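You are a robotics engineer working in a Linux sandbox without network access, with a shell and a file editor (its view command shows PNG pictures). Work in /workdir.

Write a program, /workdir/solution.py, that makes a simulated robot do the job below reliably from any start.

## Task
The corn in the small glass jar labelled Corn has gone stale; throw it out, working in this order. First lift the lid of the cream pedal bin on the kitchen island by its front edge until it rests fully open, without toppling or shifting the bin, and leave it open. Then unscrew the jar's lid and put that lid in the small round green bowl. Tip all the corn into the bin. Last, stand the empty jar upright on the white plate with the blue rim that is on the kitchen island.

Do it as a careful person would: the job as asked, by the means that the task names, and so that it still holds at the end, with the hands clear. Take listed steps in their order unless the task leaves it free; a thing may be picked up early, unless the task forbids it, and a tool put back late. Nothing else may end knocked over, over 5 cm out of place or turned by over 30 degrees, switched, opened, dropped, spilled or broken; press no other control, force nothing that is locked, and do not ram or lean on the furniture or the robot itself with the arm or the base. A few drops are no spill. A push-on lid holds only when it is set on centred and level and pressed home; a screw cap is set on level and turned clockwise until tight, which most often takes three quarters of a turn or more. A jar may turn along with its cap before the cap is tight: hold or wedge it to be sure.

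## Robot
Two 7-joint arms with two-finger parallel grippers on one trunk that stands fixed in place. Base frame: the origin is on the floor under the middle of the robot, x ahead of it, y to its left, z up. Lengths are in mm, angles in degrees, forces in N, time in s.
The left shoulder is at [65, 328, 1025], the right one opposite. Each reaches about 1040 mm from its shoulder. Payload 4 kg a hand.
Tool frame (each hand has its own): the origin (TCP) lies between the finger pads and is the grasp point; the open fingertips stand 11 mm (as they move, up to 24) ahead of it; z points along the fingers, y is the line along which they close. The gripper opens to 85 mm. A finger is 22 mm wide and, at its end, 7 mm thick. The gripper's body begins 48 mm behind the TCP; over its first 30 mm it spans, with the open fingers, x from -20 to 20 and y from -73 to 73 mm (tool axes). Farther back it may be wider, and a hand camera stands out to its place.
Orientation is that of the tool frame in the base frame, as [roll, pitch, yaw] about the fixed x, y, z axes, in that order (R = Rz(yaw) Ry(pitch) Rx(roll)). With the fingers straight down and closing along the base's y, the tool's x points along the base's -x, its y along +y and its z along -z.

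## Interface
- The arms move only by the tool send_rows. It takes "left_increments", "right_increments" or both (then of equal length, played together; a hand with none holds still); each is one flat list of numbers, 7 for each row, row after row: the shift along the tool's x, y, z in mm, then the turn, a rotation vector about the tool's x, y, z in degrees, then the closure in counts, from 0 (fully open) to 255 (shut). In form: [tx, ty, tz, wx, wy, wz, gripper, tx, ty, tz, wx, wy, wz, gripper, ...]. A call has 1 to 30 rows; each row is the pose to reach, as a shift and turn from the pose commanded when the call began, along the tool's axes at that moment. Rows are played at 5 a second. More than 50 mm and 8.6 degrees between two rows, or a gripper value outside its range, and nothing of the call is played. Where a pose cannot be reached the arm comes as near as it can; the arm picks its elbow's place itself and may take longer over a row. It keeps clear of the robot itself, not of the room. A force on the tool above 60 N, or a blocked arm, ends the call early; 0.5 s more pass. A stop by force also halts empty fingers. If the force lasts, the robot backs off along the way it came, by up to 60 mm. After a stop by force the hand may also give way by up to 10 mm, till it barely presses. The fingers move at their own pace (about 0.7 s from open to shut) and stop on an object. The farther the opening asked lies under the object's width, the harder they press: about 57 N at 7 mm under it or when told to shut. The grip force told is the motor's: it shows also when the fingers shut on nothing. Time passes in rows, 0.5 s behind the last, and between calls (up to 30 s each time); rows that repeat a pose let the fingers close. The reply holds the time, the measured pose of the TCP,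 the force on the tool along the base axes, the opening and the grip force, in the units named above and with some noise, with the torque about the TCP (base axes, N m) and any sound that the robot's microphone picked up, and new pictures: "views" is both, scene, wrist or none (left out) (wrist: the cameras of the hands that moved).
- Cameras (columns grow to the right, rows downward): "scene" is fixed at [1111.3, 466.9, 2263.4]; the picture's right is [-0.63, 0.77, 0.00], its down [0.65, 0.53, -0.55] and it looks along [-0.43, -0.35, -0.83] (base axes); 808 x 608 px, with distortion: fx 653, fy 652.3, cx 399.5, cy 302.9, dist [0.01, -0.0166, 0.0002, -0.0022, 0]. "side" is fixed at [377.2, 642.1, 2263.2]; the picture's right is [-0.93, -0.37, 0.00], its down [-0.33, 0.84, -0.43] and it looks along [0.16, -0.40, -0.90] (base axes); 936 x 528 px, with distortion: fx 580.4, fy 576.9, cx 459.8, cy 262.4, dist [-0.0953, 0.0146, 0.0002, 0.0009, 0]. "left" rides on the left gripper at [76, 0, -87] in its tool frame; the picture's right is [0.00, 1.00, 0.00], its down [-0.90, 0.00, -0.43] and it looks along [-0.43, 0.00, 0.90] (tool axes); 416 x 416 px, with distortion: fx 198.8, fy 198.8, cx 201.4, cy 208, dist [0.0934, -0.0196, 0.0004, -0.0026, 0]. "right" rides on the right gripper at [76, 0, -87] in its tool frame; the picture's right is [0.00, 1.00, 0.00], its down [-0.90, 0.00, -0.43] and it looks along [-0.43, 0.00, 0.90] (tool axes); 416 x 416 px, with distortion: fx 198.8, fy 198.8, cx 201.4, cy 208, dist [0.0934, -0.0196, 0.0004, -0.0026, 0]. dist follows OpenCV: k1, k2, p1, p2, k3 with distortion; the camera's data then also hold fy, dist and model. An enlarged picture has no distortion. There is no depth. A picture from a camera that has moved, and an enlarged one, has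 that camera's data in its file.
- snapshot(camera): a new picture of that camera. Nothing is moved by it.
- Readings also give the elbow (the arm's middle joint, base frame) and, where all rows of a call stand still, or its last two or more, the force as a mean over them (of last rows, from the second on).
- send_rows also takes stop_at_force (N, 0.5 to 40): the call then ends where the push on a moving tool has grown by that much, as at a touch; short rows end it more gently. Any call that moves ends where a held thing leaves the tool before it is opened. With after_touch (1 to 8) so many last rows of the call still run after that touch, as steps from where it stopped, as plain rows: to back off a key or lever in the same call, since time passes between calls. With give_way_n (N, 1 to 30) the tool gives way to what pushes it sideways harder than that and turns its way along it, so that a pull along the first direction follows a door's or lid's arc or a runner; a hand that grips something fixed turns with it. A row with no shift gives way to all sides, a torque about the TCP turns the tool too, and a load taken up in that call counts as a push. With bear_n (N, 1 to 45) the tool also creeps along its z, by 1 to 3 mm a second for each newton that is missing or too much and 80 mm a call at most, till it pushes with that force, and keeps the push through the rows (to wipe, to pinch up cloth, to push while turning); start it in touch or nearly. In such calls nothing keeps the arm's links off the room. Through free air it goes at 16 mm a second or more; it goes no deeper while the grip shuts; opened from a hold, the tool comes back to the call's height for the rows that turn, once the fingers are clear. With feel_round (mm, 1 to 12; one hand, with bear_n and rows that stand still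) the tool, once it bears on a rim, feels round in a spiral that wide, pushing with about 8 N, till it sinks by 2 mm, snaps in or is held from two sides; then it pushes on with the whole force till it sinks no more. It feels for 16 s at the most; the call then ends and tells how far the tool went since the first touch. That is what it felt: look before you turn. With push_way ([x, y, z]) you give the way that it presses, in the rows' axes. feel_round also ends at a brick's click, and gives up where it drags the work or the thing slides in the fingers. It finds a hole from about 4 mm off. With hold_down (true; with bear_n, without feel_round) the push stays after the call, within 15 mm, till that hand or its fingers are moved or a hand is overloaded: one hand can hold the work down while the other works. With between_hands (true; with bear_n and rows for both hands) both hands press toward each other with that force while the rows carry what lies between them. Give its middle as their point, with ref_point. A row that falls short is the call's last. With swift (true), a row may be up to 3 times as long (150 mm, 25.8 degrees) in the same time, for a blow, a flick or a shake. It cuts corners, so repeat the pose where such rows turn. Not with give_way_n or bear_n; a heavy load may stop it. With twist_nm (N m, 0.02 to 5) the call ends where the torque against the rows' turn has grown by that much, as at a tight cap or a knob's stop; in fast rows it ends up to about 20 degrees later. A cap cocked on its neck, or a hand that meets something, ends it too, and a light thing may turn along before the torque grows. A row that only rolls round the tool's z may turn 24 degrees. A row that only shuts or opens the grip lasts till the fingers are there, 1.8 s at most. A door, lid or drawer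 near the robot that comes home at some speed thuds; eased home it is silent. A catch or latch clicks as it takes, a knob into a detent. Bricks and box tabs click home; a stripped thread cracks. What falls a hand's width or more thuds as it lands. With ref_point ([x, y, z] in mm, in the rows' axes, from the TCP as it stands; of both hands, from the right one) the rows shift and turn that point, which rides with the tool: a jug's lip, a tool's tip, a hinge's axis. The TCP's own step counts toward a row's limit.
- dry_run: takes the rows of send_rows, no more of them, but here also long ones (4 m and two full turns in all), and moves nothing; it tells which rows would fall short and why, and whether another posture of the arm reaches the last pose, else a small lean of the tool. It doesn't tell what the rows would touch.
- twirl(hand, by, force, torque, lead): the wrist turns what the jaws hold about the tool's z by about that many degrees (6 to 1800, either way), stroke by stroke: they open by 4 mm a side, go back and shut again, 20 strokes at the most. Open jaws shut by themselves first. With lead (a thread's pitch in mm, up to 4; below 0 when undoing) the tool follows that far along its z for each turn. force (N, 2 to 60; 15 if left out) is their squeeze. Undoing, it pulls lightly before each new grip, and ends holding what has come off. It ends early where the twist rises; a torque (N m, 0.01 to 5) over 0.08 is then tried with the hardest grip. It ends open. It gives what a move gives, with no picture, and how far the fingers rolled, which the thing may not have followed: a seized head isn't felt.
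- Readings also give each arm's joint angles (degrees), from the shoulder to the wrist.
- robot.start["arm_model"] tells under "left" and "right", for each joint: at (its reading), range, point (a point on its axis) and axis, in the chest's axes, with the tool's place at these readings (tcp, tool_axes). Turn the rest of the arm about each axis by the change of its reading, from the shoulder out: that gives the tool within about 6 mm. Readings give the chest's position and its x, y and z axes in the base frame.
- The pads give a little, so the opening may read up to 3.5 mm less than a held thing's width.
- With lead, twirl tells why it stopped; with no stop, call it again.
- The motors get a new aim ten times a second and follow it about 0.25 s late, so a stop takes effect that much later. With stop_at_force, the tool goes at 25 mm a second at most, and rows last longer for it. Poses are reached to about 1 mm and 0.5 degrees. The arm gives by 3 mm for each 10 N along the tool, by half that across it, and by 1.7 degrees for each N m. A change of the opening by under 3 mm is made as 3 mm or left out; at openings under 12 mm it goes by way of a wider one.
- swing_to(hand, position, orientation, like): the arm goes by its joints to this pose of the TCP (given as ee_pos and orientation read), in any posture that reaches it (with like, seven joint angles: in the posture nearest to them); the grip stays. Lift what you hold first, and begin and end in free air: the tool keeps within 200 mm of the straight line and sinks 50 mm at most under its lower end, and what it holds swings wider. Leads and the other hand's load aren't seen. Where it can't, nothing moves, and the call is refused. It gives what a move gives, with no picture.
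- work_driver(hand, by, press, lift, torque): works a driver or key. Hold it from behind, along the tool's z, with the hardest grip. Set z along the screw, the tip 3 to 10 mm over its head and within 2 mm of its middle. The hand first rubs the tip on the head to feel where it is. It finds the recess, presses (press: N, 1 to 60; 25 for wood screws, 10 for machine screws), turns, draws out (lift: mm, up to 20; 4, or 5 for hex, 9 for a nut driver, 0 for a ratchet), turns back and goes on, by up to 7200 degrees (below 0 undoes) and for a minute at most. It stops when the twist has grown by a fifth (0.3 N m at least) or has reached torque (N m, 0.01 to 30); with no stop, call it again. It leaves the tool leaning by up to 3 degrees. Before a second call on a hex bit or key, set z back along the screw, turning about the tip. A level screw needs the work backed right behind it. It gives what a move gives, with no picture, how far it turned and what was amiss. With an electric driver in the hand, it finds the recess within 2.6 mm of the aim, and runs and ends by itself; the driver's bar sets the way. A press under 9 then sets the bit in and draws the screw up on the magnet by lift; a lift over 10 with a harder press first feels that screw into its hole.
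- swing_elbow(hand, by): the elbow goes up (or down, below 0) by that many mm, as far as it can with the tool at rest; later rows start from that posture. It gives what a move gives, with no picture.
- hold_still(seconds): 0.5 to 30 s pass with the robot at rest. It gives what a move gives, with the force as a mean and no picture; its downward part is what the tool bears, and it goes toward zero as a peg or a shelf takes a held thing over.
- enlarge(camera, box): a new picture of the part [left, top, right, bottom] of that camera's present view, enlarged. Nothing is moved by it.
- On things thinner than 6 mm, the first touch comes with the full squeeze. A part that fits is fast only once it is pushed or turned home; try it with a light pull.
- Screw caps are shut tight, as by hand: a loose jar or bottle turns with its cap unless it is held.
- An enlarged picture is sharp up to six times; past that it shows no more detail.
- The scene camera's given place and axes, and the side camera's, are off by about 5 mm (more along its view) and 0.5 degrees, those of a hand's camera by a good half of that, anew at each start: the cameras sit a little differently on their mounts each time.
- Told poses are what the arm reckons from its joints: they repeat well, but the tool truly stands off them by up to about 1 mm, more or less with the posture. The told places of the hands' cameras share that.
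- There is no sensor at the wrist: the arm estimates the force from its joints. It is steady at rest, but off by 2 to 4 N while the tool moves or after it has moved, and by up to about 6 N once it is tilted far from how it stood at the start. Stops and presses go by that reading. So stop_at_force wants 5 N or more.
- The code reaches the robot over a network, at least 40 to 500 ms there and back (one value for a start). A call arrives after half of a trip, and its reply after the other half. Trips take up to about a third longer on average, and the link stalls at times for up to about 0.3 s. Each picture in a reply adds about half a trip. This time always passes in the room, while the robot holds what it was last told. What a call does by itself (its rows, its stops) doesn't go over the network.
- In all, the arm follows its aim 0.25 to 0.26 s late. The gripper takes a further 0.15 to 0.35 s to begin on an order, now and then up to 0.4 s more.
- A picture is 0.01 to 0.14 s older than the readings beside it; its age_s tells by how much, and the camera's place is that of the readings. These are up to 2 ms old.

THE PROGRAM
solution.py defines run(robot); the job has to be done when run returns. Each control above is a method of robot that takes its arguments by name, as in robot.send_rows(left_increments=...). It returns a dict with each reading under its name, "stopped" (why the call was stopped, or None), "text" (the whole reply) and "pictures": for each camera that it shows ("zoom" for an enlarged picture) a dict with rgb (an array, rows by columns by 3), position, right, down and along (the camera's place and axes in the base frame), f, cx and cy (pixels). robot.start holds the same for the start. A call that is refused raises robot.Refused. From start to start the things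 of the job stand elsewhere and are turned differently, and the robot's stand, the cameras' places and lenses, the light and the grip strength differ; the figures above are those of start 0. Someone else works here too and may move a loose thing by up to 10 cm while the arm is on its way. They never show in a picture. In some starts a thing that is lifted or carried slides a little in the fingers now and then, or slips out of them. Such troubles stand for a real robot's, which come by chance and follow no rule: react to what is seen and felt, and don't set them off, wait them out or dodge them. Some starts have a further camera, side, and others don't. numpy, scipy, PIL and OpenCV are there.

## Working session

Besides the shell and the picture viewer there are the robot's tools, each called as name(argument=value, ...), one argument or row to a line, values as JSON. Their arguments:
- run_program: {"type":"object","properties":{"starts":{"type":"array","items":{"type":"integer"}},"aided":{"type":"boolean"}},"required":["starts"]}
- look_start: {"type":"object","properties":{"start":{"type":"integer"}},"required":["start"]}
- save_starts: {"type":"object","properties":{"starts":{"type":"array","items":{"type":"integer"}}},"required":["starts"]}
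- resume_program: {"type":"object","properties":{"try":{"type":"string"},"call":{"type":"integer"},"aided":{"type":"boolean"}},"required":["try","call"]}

Start 0 reads:
clock: 0.0
left_ee_pos: [373.3, 335.4, 1129.1]
left_orientation: [-180.0, 0.0, 179.9]
left_ft_force: [0.0, 0.0, 0.0]
left_wrist_torque: [0.0, 0.0, 0.0]
left_opening: 85.2
left_grasp_force: 0.1
left_joint angles: [109.0, -33.3, 66.5, 92.9, 30.7, 100.2, 139.5]
left_elbow: [141.9, 541.1, 1380.1]
right_ee_pos: [373.4, -335.7, 1129.4]
right_orientation: [-179.9, 0.0, 179.9]
right_ft_force: [0.0, 0.0, 0.0]
right_wrist_torque: [0.0, 0.0, 0.0]
right_opening: 85.2
right_grasp_force: 0.0
right_joint angles: [116.8, -42.0, 60.0, 92.8, 37.4, 107.4, 128.1]
right_elbow: [193.1, -574.0, 1340.9]
chest position: [-0.0, 0.0, 1024.9]
chest axes: [[1.0, 0.0, 0.0], [0.0, 1.0, 0.0], [0.0, 0.0, 1.0]]
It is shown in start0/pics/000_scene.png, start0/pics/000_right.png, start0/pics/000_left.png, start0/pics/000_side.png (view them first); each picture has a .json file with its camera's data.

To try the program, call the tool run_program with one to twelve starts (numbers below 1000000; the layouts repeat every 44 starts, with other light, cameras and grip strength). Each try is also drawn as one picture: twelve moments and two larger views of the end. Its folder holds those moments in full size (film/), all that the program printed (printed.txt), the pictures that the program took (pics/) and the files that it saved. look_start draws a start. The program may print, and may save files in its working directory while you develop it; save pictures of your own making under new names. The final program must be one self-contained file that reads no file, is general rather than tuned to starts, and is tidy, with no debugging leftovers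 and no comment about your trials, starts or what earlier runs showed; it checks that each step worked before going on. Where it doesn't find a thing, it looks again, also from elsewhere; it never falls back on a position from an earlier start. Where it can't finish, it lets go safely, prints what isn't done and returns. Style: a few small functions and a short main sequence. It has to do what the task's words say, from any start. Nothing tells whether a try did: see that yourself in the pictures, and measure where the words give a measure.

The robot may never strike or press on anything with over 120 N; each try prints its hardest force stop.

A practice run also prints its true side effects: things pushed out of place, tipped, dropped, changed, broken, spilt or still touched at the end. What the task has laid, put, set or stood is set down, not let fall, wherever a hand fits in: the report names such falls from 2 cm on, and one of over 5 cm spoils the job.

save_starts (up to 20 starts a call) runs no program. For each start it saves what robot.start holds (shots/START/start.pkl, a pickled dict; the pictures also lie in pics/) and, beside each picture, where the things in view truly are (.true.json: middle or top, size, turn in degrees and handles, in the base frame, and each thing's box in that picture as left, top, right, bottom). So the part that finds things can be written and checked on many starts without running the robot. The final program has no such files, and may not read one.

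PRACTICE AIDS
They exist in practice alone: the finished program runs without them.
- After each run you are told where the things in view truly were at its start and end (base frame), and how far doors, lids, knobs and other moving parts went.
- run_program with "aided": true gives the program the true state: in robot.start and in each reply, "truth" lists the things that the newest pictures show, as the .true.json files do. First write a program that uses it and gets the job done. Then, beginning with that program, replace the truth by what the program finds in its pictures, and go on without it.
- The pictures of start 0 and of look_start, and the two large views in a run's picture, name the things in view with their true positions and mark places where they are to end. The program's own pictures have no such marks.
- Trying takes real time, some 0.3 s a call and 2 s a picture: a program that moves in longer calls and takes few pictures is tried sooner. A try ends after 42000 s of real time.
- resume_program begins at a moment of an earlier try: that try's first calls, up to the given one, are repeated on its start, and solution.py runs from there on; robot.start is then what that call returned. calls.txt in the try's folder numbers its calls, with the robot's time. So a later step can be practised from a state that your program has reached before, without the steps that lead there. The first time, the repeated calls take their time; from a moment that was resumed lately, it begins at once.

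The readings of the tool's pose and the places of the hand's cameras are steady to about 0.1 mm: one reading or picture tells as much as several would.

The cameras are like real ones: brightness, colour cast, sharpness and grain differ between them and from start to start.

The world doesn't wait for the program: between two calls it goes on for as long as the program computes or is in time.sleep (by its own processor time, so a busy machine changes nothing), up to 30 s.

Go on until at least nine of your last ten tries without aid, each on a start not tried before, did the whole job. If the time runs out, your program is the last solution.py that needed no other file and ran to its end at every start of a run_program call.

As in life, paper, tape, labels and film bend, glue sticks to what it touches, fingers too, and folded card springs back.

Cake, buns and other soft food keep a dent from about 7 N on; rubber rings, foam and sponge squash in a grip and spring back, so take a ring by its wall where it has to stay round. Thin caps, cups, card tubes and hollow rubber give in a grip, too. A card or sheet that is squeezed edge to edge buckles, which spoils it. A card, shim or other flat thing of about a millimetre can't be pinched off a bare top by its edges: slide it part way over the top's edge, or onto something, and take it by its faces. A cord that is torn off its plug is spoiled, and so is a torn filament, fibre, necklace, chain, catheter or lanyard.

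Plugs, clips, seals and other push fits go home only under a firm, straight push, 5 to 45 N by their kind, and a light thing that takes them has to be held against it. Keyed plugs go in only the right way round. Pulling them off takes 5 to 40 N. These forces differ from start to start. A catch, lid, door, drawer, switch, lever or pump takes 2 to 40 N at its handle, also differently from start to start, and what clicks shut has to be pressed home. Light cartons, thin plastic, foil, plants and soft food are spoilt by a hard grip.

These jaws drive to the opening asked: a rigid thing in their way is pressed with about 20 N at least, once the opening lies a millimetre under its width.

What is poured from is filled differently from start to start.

```bash
cd /workdir; ls -laR . | head -50; cat start0/pics/*.json; nproc; free -g; python3 -c "import cv2, scipy, numpy; print(cv2.__version__, scipy.__version__, numpy.__version__)"; pip list 2>/dev/null
```

```text
.:
total 16
drwxr-xr-x  4 agent agent 4096 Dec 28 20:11 .
drwxr-xr-x 22 root  root  4096 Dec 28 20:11 ..
drwxr-xr-x  2 agent agent 4096 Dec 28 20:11 pics
drwxr-xr-x  3 agent agent 4096 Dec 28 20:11 start0

./pics:
total 8
drwxr-xr-x 2 agent agent 4096 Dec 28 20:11 .
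drwxr-xr-x 4 agent agent 4096 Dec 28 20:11 ..

./start0:
total 12
drwxr-xr-x 3 agent agent 4096 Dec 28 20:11 .
drwxr-xr-x 4 agent agent 4096 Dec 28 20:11 ..
drwxr-xr-x 2 agent agent 4096 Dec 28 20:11 pics

./start0/pics:
total 1784
drwxr-xr-x 2 agent agent   4096 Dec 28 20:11 .
drwxr-xr-x 3 agent agent   4096 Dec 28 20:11 ..
-rw-r--r-- 1 agent agent    273 Jan  1  1970 000_left.json
-rw-r--r-- 1 agent agent 220865 Jan  1  1970 000_left.png
-rw-r--r-- 1 agent agent    274 Jan  1  1970 000_right.json
-rw-r--r-- 1 agent agent 202472 Jan  1  1970 000_right.png
-rw-r--r-- 1 agent agent    274 Jan  1  1970 000_scene.json
-rw-r--r-- 1 agent agent 601336 Jan  1  1970 000_scene.png
-rw-r--r-- 1 agent agent    274 Jan  1  1970 000_side.json
-rw-r--r-- 1 agent agent 770410 Jan  1  1970 000_side.png
{"position": [296.6, 336.0, 1215.4], "right": [0.0007, 1.0, -0.0017], "down": [0.9025, 0.0002, 0.4307], "along": [0.4307, -0.0019, -0.9025], "f": 198.8, "cx": 201.4, "cy": 208.0, "fy": 198.8, "dist": [0.0934, -0.0196, 0.0004, -0.0026, 0], "model": "radial", "age_s": 0.021}{"position": [296.7, -335.0, 1215.5], "right": [0.0004, 1.0, -0.0026], "down": [0.9024, 0.0008, 0.4309], "along": [0.4309, -0.0025, -0.9024], "f": 198.8, "cx": 201.4, "cy": 208.0, "fy": 198.8, "dist": [0.0934, -0.0196, 0.0004, -0.0026, 0], "model": "radial", "age_s": 0.033}{"position": [1111.3, 466.9, 2263.4], "right": [-0.6328, 0.7743, 0.0], "down": [0.6459, 0.5278, -0.5516], "along": [-0.4272, -0.3491, -0.8341], "f": 653.0, "cx": 399.5, "cy": 302.9, "fy": 652.3, "dist": [0.01, -0.0166, 0.0002, -0.0022, 0], "model": "radial", "age_s": 0.069}{"position": [377.2, 642.1, 2263.2], "right": [-0.9299, -0.3678, 0.0], "down": [-0.332, 0.8393, -0.4306], "along": [0.1584, -0.4004, -0.9025], "f": 580.4, "cx": 459.8, "cy": 262.4,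 "fy": 576.9, "dist": [-0.0953, 0.0146, 0.0002, 0.0009, 0], "model": "radial", "age_s": 0.109}2
               total        used        free      shared  buff/cache   available
Mem:               3           0           3           0           0           3
Swap:              0           0           0
4.12.0 1.16.1 2.3.5
```

View /workdir/start0/pics/000_scene.png

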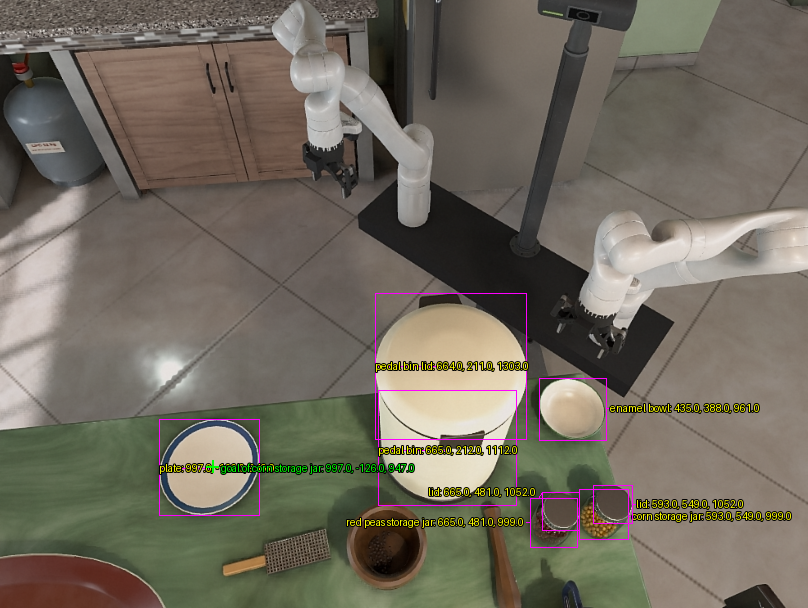

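View /workdir/start0/pics/000_side.png

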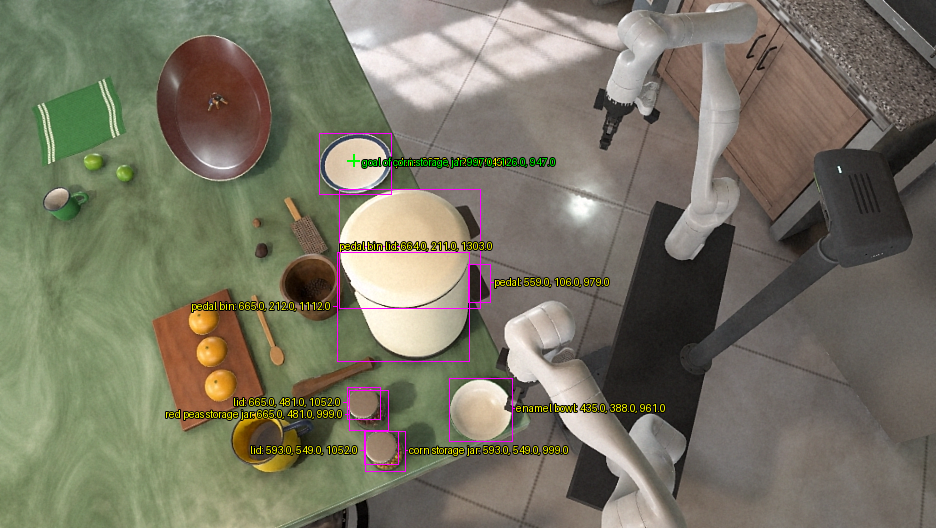

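View /workdir/start0/pics/000_left.png

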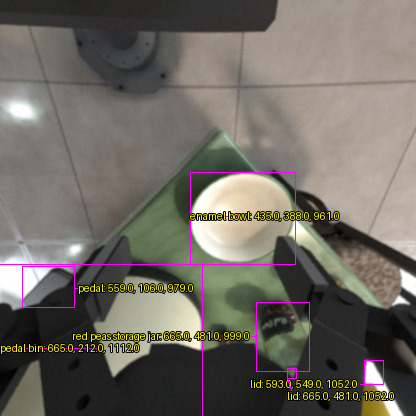

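View /workdir/start0/pics/000_right.png

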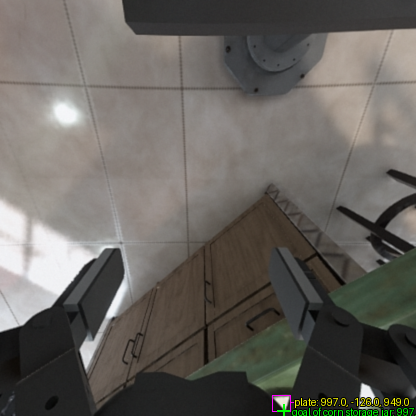

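save_starts(
  starts=[0,1,2,3,4,5,6,7,8,9,10,11,12,13,14,15,16,17,18,19],
)

```text
shots/0: start.pkl, pics/000_scene.true.json, pics/000_right.true.json, pics/000_left.true.json, pics/000_side.true.json
shots/1: start.pkl, pics/000_scene.true.json, pics/000_right.true.json, pics/000_left.true.json, pics/000_side.true.json
shots/2: start.pkl, pics/000_scene.true.json, pics/000_right.true.json, pics/000_left.true.json, pics/000_side.true.json
shots/3: start.pkl, pics/000_scene.true.json, pics/000_right.true.json, pics/000_left.true.json, pics/000_side.true.json
shots/4: start.pkl, pics/000_scene.true.json, pics/000_right.true.json, pics/000_left.true.json, pics/000_side.true.json
shots/5: start.pkl, pics/000_scene.true.json, pics/000_right.true.json, pics/000_left.true.json, pics/000_side.true.json
shots/6: start.pkl, pics/000_scene.true.json, pics/000_right.true.json, pics/000_left.true.json, pics/000_side.true.json
shots/7: start.pkl, pics/000_scene.true.json, pics/000_right.true.json, pics/000_left.true.json, pics/000_side.true.json
shots/8: start.pkl, pics/000_scene.true.json, pics/000_right.true.json, pics/000_left.true.json, pics/000_side.true.json
shots/9: start.pkl, pics/000_scene.true.json, pics/000_right.true.json, pics/000_left.true.json, pics/000_side.true.json
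shots/10: start.pkl, pics/000_scene.true.json, pics/000_right.true.json, pics/000_left.true.json, pics/000_side.true.json
shots/11: start.pkl, pics/000_scene.true.json, pics/000_right.true.json, pics/000_left.true.json, pics/000_side.true.json
shots/12: start.pkl, pics/000_scene.true.json, pics/000_right.true.json, pics/000_left.true.json, pics/000_side.true.json
shots/13: start.pkl, pics/000_scene.true.json, pics/000_right.true.json, pics/000_left.true.json, pics/000_side.true.json
shots/14: start.pkl, pics/000_scene.true.json, pics/000_right.true.json, pics/000_left.true.json, pics/000_side.true.json
shots/15: start.pkl, pics/000_scene.true.json, pics/000_right.true.json, pics/000_left.true.json, pics/000_side.true.json
shots/16: start.pkl, pics/000_scene.true.json, pics/000_right.true.json, pics/000_left.true.json, pics/000_side.true.json
shots/17: start.pkl, pics/000_scene.true.json, pics/000_right.true.json, pics/000_left.true.json, pics/000_side.true.json
shots/18: start.pkl, pics/000_scene.true.json, pics/000_right.true.json, pics/000_left.true.json, pics/000_side.true.json
shots/19: start.pkl, pics/000_scene.true.json, pics/000_right.true.json, pics/000_left.true.json, pics/000_side.true.json
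```

save_starts(
  starts=[20,21,22,23,24,25,26,27,28,29,30,31,32,33,34,35,36,37,38,39],
)

```text
shots/20: start.pkl, pics/000_scene.true.json, pics/000_right.true.json, pics/000_left.true.json, pics/000_side.true.json
shots/21: start.pkl, pics/000_scene.true.json, pics/000_right.true.json, pics/000_left.true.json, pics/000_side.true.json
shots/22: start.pkl, pics/000_scene.true.json, pics/000_right.true.json, pics/000_left.true.json, pics/000_side.true.json
shots/23: start.pkl, pics/000_scene.true.json, pics/000_right.true.json, pics/000_left.true.json, pics/000_side.true.json
shots/24: start.pkl, pics/000_scene.true.json, pics/000_right.true.json, pics/000_left.true.json, pics/000_side.true.json
shots/25: start.pkl, pics/000_scene.true.json, pics/000_right.true.json, pics/000_left.true.json, pics/000_side.true.json
shots/26: start.pkl, pics/000_scene.true.json, pics/000_right.true.json, pics/000_left.true.json, pics/000_side.true.json
shots/27: start.pkl, pics/000_scene.true.json, pics/000_right.true.json, pics/000_left.true.json, pics/000_side.true.json
shots/28: start.pkl, pics/000_scene.true.json, pics/000_right.true.json, pics/000_left.true.json, pics/000_side.true.json
shots/29: start.pkl, pics/000_scene.true.json, pics/000_right.true.json, pics/000_left.true.json, pics/000_side.true.json
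shots/30: start.pkl, pics/000_scene.true.json, pics/000_right.true.json, pics/000_left.true.json, pics/000_side.true.json
shots/31: start.pkl, pics/000_scene.true.json, pics/000_right.true.json, pics/000_left.true.json, pics/000_side.true.json
shots/32: start.pkl, pics/000_scene.true.json, pics/000_right.true.json, pics/000_left.true.json, pics/000_side.true.json
shots/33: start.pkl, pics/000_scene.true.json, pics/000_right.true.json, pics/000_left.true.json, pics/000_side.true.json
shots/34: start.pkl, pics/000_scene.true.json, pics/000_right.true.json, pics/000_left.true.json, pics/000_side.true.json
shots/35: start.pkl, pics/000_scene.true.json, pics/000_right.true.json, pics/000_left.true.json, pics/000_side.true.json
shots/36: start.pkl, pics/000_scene.true.json, pics/000_right.true.json, pics/000_left.true.json, pics/000_side.true.json
shots/37: start.pkl, pics/000_scene.true.json, pics/000_right.true.json, pics/000_left.true.json, pics/000_side.true.json
shots/38: start.pkl, pics/000_scene.true.json, pics/000_right.true.json, pics/000_left.true.json, pics/000_side.true.json
shots/39: start.pkl, pics/000_scene.true.json, pics/000_right.true.json, pics/000_left.true.json, pics/000_side.true.json
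```

```bash
cd /workdir; ls shots/0 shots/0/pics; cat shots/0/pics/000_scene.true.json; echo; cat shots/0/pics/000_side.true.json; python3 -c "
import pickle
d=pickle.load(open('shots/0/start.pkl','rb'))
for k,v in d.items():
    if k=='pictures':
        for c,p in v.items(): print(c,{a:(b if a!='rgb' else b.shape) for a,b in p.items()})
    else: print(k,':',v)
"
```

```text
shots/0:
pics
start.pkl

shots/0/pics:
000_left.json
000_left.png
000_left.true.json
000_right.json
000_right.png
000_right.true.json
000_scene.json
000_scene.png
000_scene.true.json
000_side.json
000_side.png
000_side.true.json
{"time_s": 0.0, "things": [{"name": "pedal bin lid", "centre": [664.0, 211.0, 1303.0], "handles": [[568.0, 115.0, 1291.0]], "moves": "turns", "axis": [-0.71, 0.71, 0.0], "pivot": [753.0, 301.0, 1289.0], "now": -0.0, "shut_open": [0.0, 94.0], "box": [375, 293, 526, 439]}, {"name": "corn storage jar", "centre": [593.0, 549.0, 999.0], "size": [76.0, 76.0, 118.0], "yaw": -41.0, "tilt": 0, "foot_top_z": [940.0, 1058.0], "box": [579, 489, 628, 539]}, {"name": "enamel bowl", "centre": [435.0, 388.0, 961.0], "size": [140.0, 140.0, 41.0], "yaw": 150.0, "tilt": 0, "foot_top_z": [940.0, 981.0], "box": [539, 378, 606, 440]}, {"name": "pedal bin", "centre": [665.0, 212.0, 1112.0], "size": [250.0, 250.0, 345.0], "yaw": -45.0, "tilt": 0, "foot_top_z": [940.0, 1285.0], "box": [378, 390, 516, 505]}, {"name": "plate", "centre": [997.0, -126.0, 949.0], "size": [200.0, 200.0, 18.0], "yaw": 174.0, "tilt": 0, "foot_top_z": [940.0, 958.0], "box": [159, 419, 259, 515]}, {"name": "lid", "centre": [593.0, 549.0, 1052.0], "size": [65.0, 64.0, 18.0], "yaw": -41.0, "tilt": 0, "foot_top_z": [1043.0, 1061.0], "box": [593, 485, 632, 523]}, {"name": "pedal", "centre": [559.0, 106.0, 979.0], "handles": [[556.0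, 104.0, 984.0]], "moves": "turns", "axis": [0.71, -0.71, 0.0], "pivot": [732.0, 279.0, 976.0], "now": -0.0, "shut_open": [0.0, 6.0]}, {"name": "lid", "centre": [665.0, 481.0, 1052.0], "size": [65.0, 64.0, 18.0], "yaw": -55.0, "tilt": 0, "foot_top_z": [1043.0, 1061.0], "box": [542, 492, 579, 530]}, {"name": "red peas storage jar", "centre": [665.0, 481.0, 999.0], "size": [76.0, 76.0, 118.0], "yaw": -55.0, "tilt": 0, "foot_top_z": [940.0, 1058.0], "box": [530, 498, 577, 547]}]}
{"time_s": 0.0, "things": [{"name": "pedal bin lid", "centre": [664.0, 211.0, 1303.0], "handles": [[568.0, 115.0, 1291.0]], "moves": "turns", "axis": [-0.71, 0.71, 0.0], "pivot": [753.0, 301.0, 1289.0], "now": -0.0, "shut_open": [0.0, 94.0], "box": [339, 189, 480, 308]}, {"name": "corn storage jar", "centre": [593.0, 549.0, 999.0], "size": [76.0, 76.0, 118.0], "yaw": -41.0, "tilt": 0, "foot_top_z": [940.0, 1058.0], "box": [365, 431, 405, 471]}, {"name": "enamel bowl", "centre": [435.0, 388.0, 961.0], "size": [140.0, 140.0, 41.0], "yaw": 150.0, "tilt": 0, "foot_top_z": [940.0, 981.0], "box": [449, 378, 512, 441]}, {"name": "pedal bin", "centre": [665.0, 212.0, 1112.0], "size": [250.0, 250.0, 345.0], "yaw": -45.0, "tilt": 0, "foot_top_z": [940.0, 1285.0], "box": [337, 252, 469, 361]}, {"name": "plate", "centre": [997.0, -126.0, 949.0], "size": [200.0, 200.0, 18.0], "yaw": 174.0, "tilt": 0, "foot_top_z": [940.0, 958.0], "box": [319, 133, 391, 194]}, {"name": "lid", "centre": [593.0, 549.0, 1052.0], "size": [65.0, 64.0, 18.0], "yaw": -41.0, "tilt": 0, "foot_top_z": [1043.0, 1061.0], "box": [364, 431, 398, 464]}, {"name": "pedal", "centre": [559.0, 106.0, 979.0], "handles": [[556.0, 104.0, 984.0]], "moves": "turns", "axis": [0.71, -0.71, 0.0], "pivot": [732.0, 279.0, 976.0], "now": -0.0, "shut_open": [0.0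, 6.0], "box": [468, 264, 490, 302]}, {"name": "lid", "centre": [665.0, 481.0, 1052.0], "size": [65.0, 64.0, 18.0], "yaw": -55.0, "tilt": 0, "foot_top_z": [1043.0, 1061.0], "box": [347, 387, 380, 419]}, {"name": "red peas storage jar", "centre": [665.0, 481.0, 999.0], "size": [76.0, 76.0, 118.0], "yaw": -55.0, "tilt": 0, "foot_top_z": [940.0, 1058.0], "box": [349, 390, 388, 430]}]}stopped : None
text : clock: 0.0
left_ee_pos: [373.3, 335.4, 1129.1]
left_orientation: [-180.0, 0.0, 179.9]
left_ft_force: [0.0, 0.0, 0.0]
left_wrist_torque: [0.0, 0.0, 0.0]
left_opening: 85.2
left_grasp_force: 0.1
left_joint angles: [109.0, -33.3, 66.5, 92.9, 30.7, 100.2, 139.5]
left_elbow: [141.9, 541.1, 1380.1]
right_ee_pos: [373.4, -335.7, 1129.4]
right_orientation: [-179.9, 0.0, 179.9]
right_ft_force: [0.0, 0.0, 0.0]
right_wrist_torque: [0.0, 0.0, 0.0]
right_opening: 85.2
right_grasp_force: 0.0
right_joint angles: [116.8, -42.0, 60.0, 92.8, 37.4, 107.4, 128.1]
right_elbow: [193.1, -574.0, 1340.9]
chest position: [-0.0, 0.0, 1024.9]
chest axes: [[1.0, 0.0, 0.0], [0.0, 1.0, 0.0], [0.0, 0.0, 1.0]]
clock : 0.0
left_ee_pos : [373.3, 335.4, 1129.1]
left_orientation : [-180.0, 0.0, 179.9]
left_ft_force : [0.0, 0.0, 0.0]
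left_wrist_torque : [0.0, 0.0, 0.0]
left_opening : 85.2
left_grasp_force : 0.1
left_joint angles : [109.0, -33.3, 66.5, 92.9, 30.7, 100.2, 139.5]
left_elbow : [141.9, 541.1, 1380.1]
right_ee_pos : [373.4, -335.7, 1129.4]
right_orientation : [-179.9, 0.0, 179.9]
right_ft_force : [0.0, 0.0, 0.0]
right_wrist_torque : [0.0, 0.0, 0.0]
right_opening : 85.2
right_grasp_force : 0.0
right_joint angles : [116.8, -42.0, 60.0, 92.8, 37.4, 107.4, 128.1]
right_elbow : [193.1, -574.0, 1340.9]
chest position : [-0.0, 0.0, 1024.9]
chest axes : [[1.0, 0.0, 0.0], [0.0, 1.0, 0.0], [0.0, 0.0, 1.0]]
scene {'position': array([1111.3,  466.9, 2263.4]), 'right': array([-0.6328,  0.7743,  0.    ]), 'down': array([ 0.6459,  0.5278, -0.5516]), 'along': array([-0.4272, -0.3491, -0.8341]), 'f': 653.0, 'cx': 399.5, 'cy': 302.9, 'fy': 652.3, 'dist': array([ 0.01  , -0.0166,  0.0002, -0.0022,  0.    ]), 'model': 'radial', 'age_s': 0.069, 'rgb': (608, 808, 3)}
right {'position': array([ 296.7, -335. , 1215.5]), 'right': array([ 4.0e-04,  1.0e+00, -2.6e-03]), 'down': array([9.024e-01, 8.000e-04, 4.309e-01]), 'along': array([ 0.4309, -0.0025, -0.9024]), 'f': 198.8, 'cx': 201.4, 'cy': 208.0, 'fy': 198.8, 'dist': array([ 0.0934, -0.0196,  0.0004, -0.0026,  0.    ]), 'model': 'radial', 'age_s': 0.033, 'rgb': (416, 416, 3)}
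left {'position': array([ 296.6,  336. , 1215.4]), 'right': array([ 7.0e-04,  1.0e+00, -1.7e-03]), 'down': array([9.025e-01, 2.000e-04, 4.307e-01]), 'along': array([ 0.4307, -0.0019, -0.9025]), 'f': 198.8, 'cx': 201.4, 'cy': 208.0, 'fy': 198.8, 'dist': array([ 0.0934, -0.0196,  0.0004, -0.0026,  0.    ]), 'model': 'radial', 'age_s': 0.021, 'rgb': (416, 416, 3)}
side {'position': array([ 377.2,  642.1, 2263.2]), 'right': array([-0.9299, -0.3678,  0.    ]), 'down': array([-0.332 ,  0.8393, -0.4306]), 'along': array([ 0.1584, -0.4004, -0.9025]), 'f': 580.4, 'cx': 459.8, 'cy': 262.4, 'fy': 576.9, 'dist': array([-0.0953,  0.0146,  0.0002,  0.0009,  0.    ]), 'model': 'radial', 'age_s': 0.109, 'rgb': (528, 936, 3)}
arm_model : {'left': {'at': [109.03, -33.27, 66.47, 92.87, 30.72, 100.18, 139.54], 'range': [[-175.0, 175.0], [-126.0, 126.0], [-175.0, 175.0], [2.0, 145.0], [-175.0, 175.0], [-117.0, 117.0], [-175.0, 175.0]], 'point': [[60.0, 330.0, -128.4], [65.1, 328.2, 0.0], [108.7, 435.3, 175.9], [142.4, 540.6, 355.0], [294.3, 403.5, 395.1], [373.4, 335.6, 413.8], [373.3, 335.4, 246.3]], 'axis': [[0.0, 0.0, -1.0], [0.9454, -0.326, 0.0], [0.1788, 0.5186, 0.8361], [0.6274, 0.5945, -0.503], [0.748, -0.6397, 0.1768], [0.65, 0.7599, -0.0002], [-0.0001, -0.0002, -1.0]], 'slides': [False, False, False, False, False, False, False], 'tcp': [373.2, 335.4, 104.3], 'tool_axes': [[-1.0, 0.0014, 0.0001], [0.0014, 1.0, -0.0002], [-0.0001, -0.0002, -1.0]]}, 'right': {'at': [116.81, -42.0, 60.0, 92.75, 37.42, 107.41, 128.14], 'range': [[-175.0, 175.0], [-126.0, 126.0], [-175.0, 175.0], [2.0, 145.0], [-175.0, 175.0], [-117.0, 117.0], [-175.0, 175.0]], 'point': [[60.0, -330.0, -128.4], [64.8, -327.6, 0.0], [134.0, -450.3, 156.3], [192.8, -573.8, 316.4], [311.1, -415.2, 382.3], [373.5, -335.6, 413.9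], [373.3, -335.7, 246.4]], 'axis': [[0.0, 0.0, 1.0], [-0.8925, -0.451, 0.0], [-0.3018, 0.5972, -0.7431], [-0.7365, 0.3489, 0.5795], [-0.5902, -0.7501, -0.2985], [-0.7858, 0.6185, -0.0006], [0.0, 0.0009, 1.0]], 'slides': [False, False, False, False, False, False, False], 'tcp': [373.3, -335.8, 104.4], 'tool_axes': [[-1.0, 0.0012, 0.0], [0.0012, 1.0, -0.0009], [0.0, -0.0009, -1.0]]}}
```

save_starts(
  starts=[40,41,42,43,44,45,46,47,88,89],
)

```text
shots/40: start.pkl, pics/000_scene.true.json, pics/000_right.true.json, pics/000_left.true.json, pics/000_side.true.json
shots/41: start.pkl, pics/000_scene.true.json, pics/000_right.true.json, pics/000_left.true.json, pics/000_side.true.json
shots/42: start.pkl, pics/000_scene.true.json, pics/000_right.true.json, pics/000_left.true.json, pics/000_side.true.json
shots/43: start.pkl, pics/000_scene.true.json, pics/000_right.true.json, pics/000_left.true.json, pics/000_side.true.json
shots/44: start.pkl, pics/000_scene.true.json, pics/000_right.true.json, pics/000_left.true.json, pics/000_side.true.json
shots/45: start.pkl, pics/000_scene.true.json, pics/000_right.true.json, pics/000_left.true.json, pics/000_side.true.json
shots/46: start.pkl, pics/000_scene.true.json, pics/000_right.true.json, pics/000_left.true.json, pics/000_side.true.json
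shots/47: start.pkl, pics/000_scene.true.json, pics/000_right.true.json, pics/000_left.true.json, pics/000_side.true.json
shots/88: start.pkl, pics/000_scene.true.json, pics/000_right.true.json, pics/000_left.true.json, pics/000_side.true.json
shots/89: start.pkl, pics/000_scene.true.json, pics/000_right.true.json, pics/000_left.true.json, pics/000_side.true.json
```

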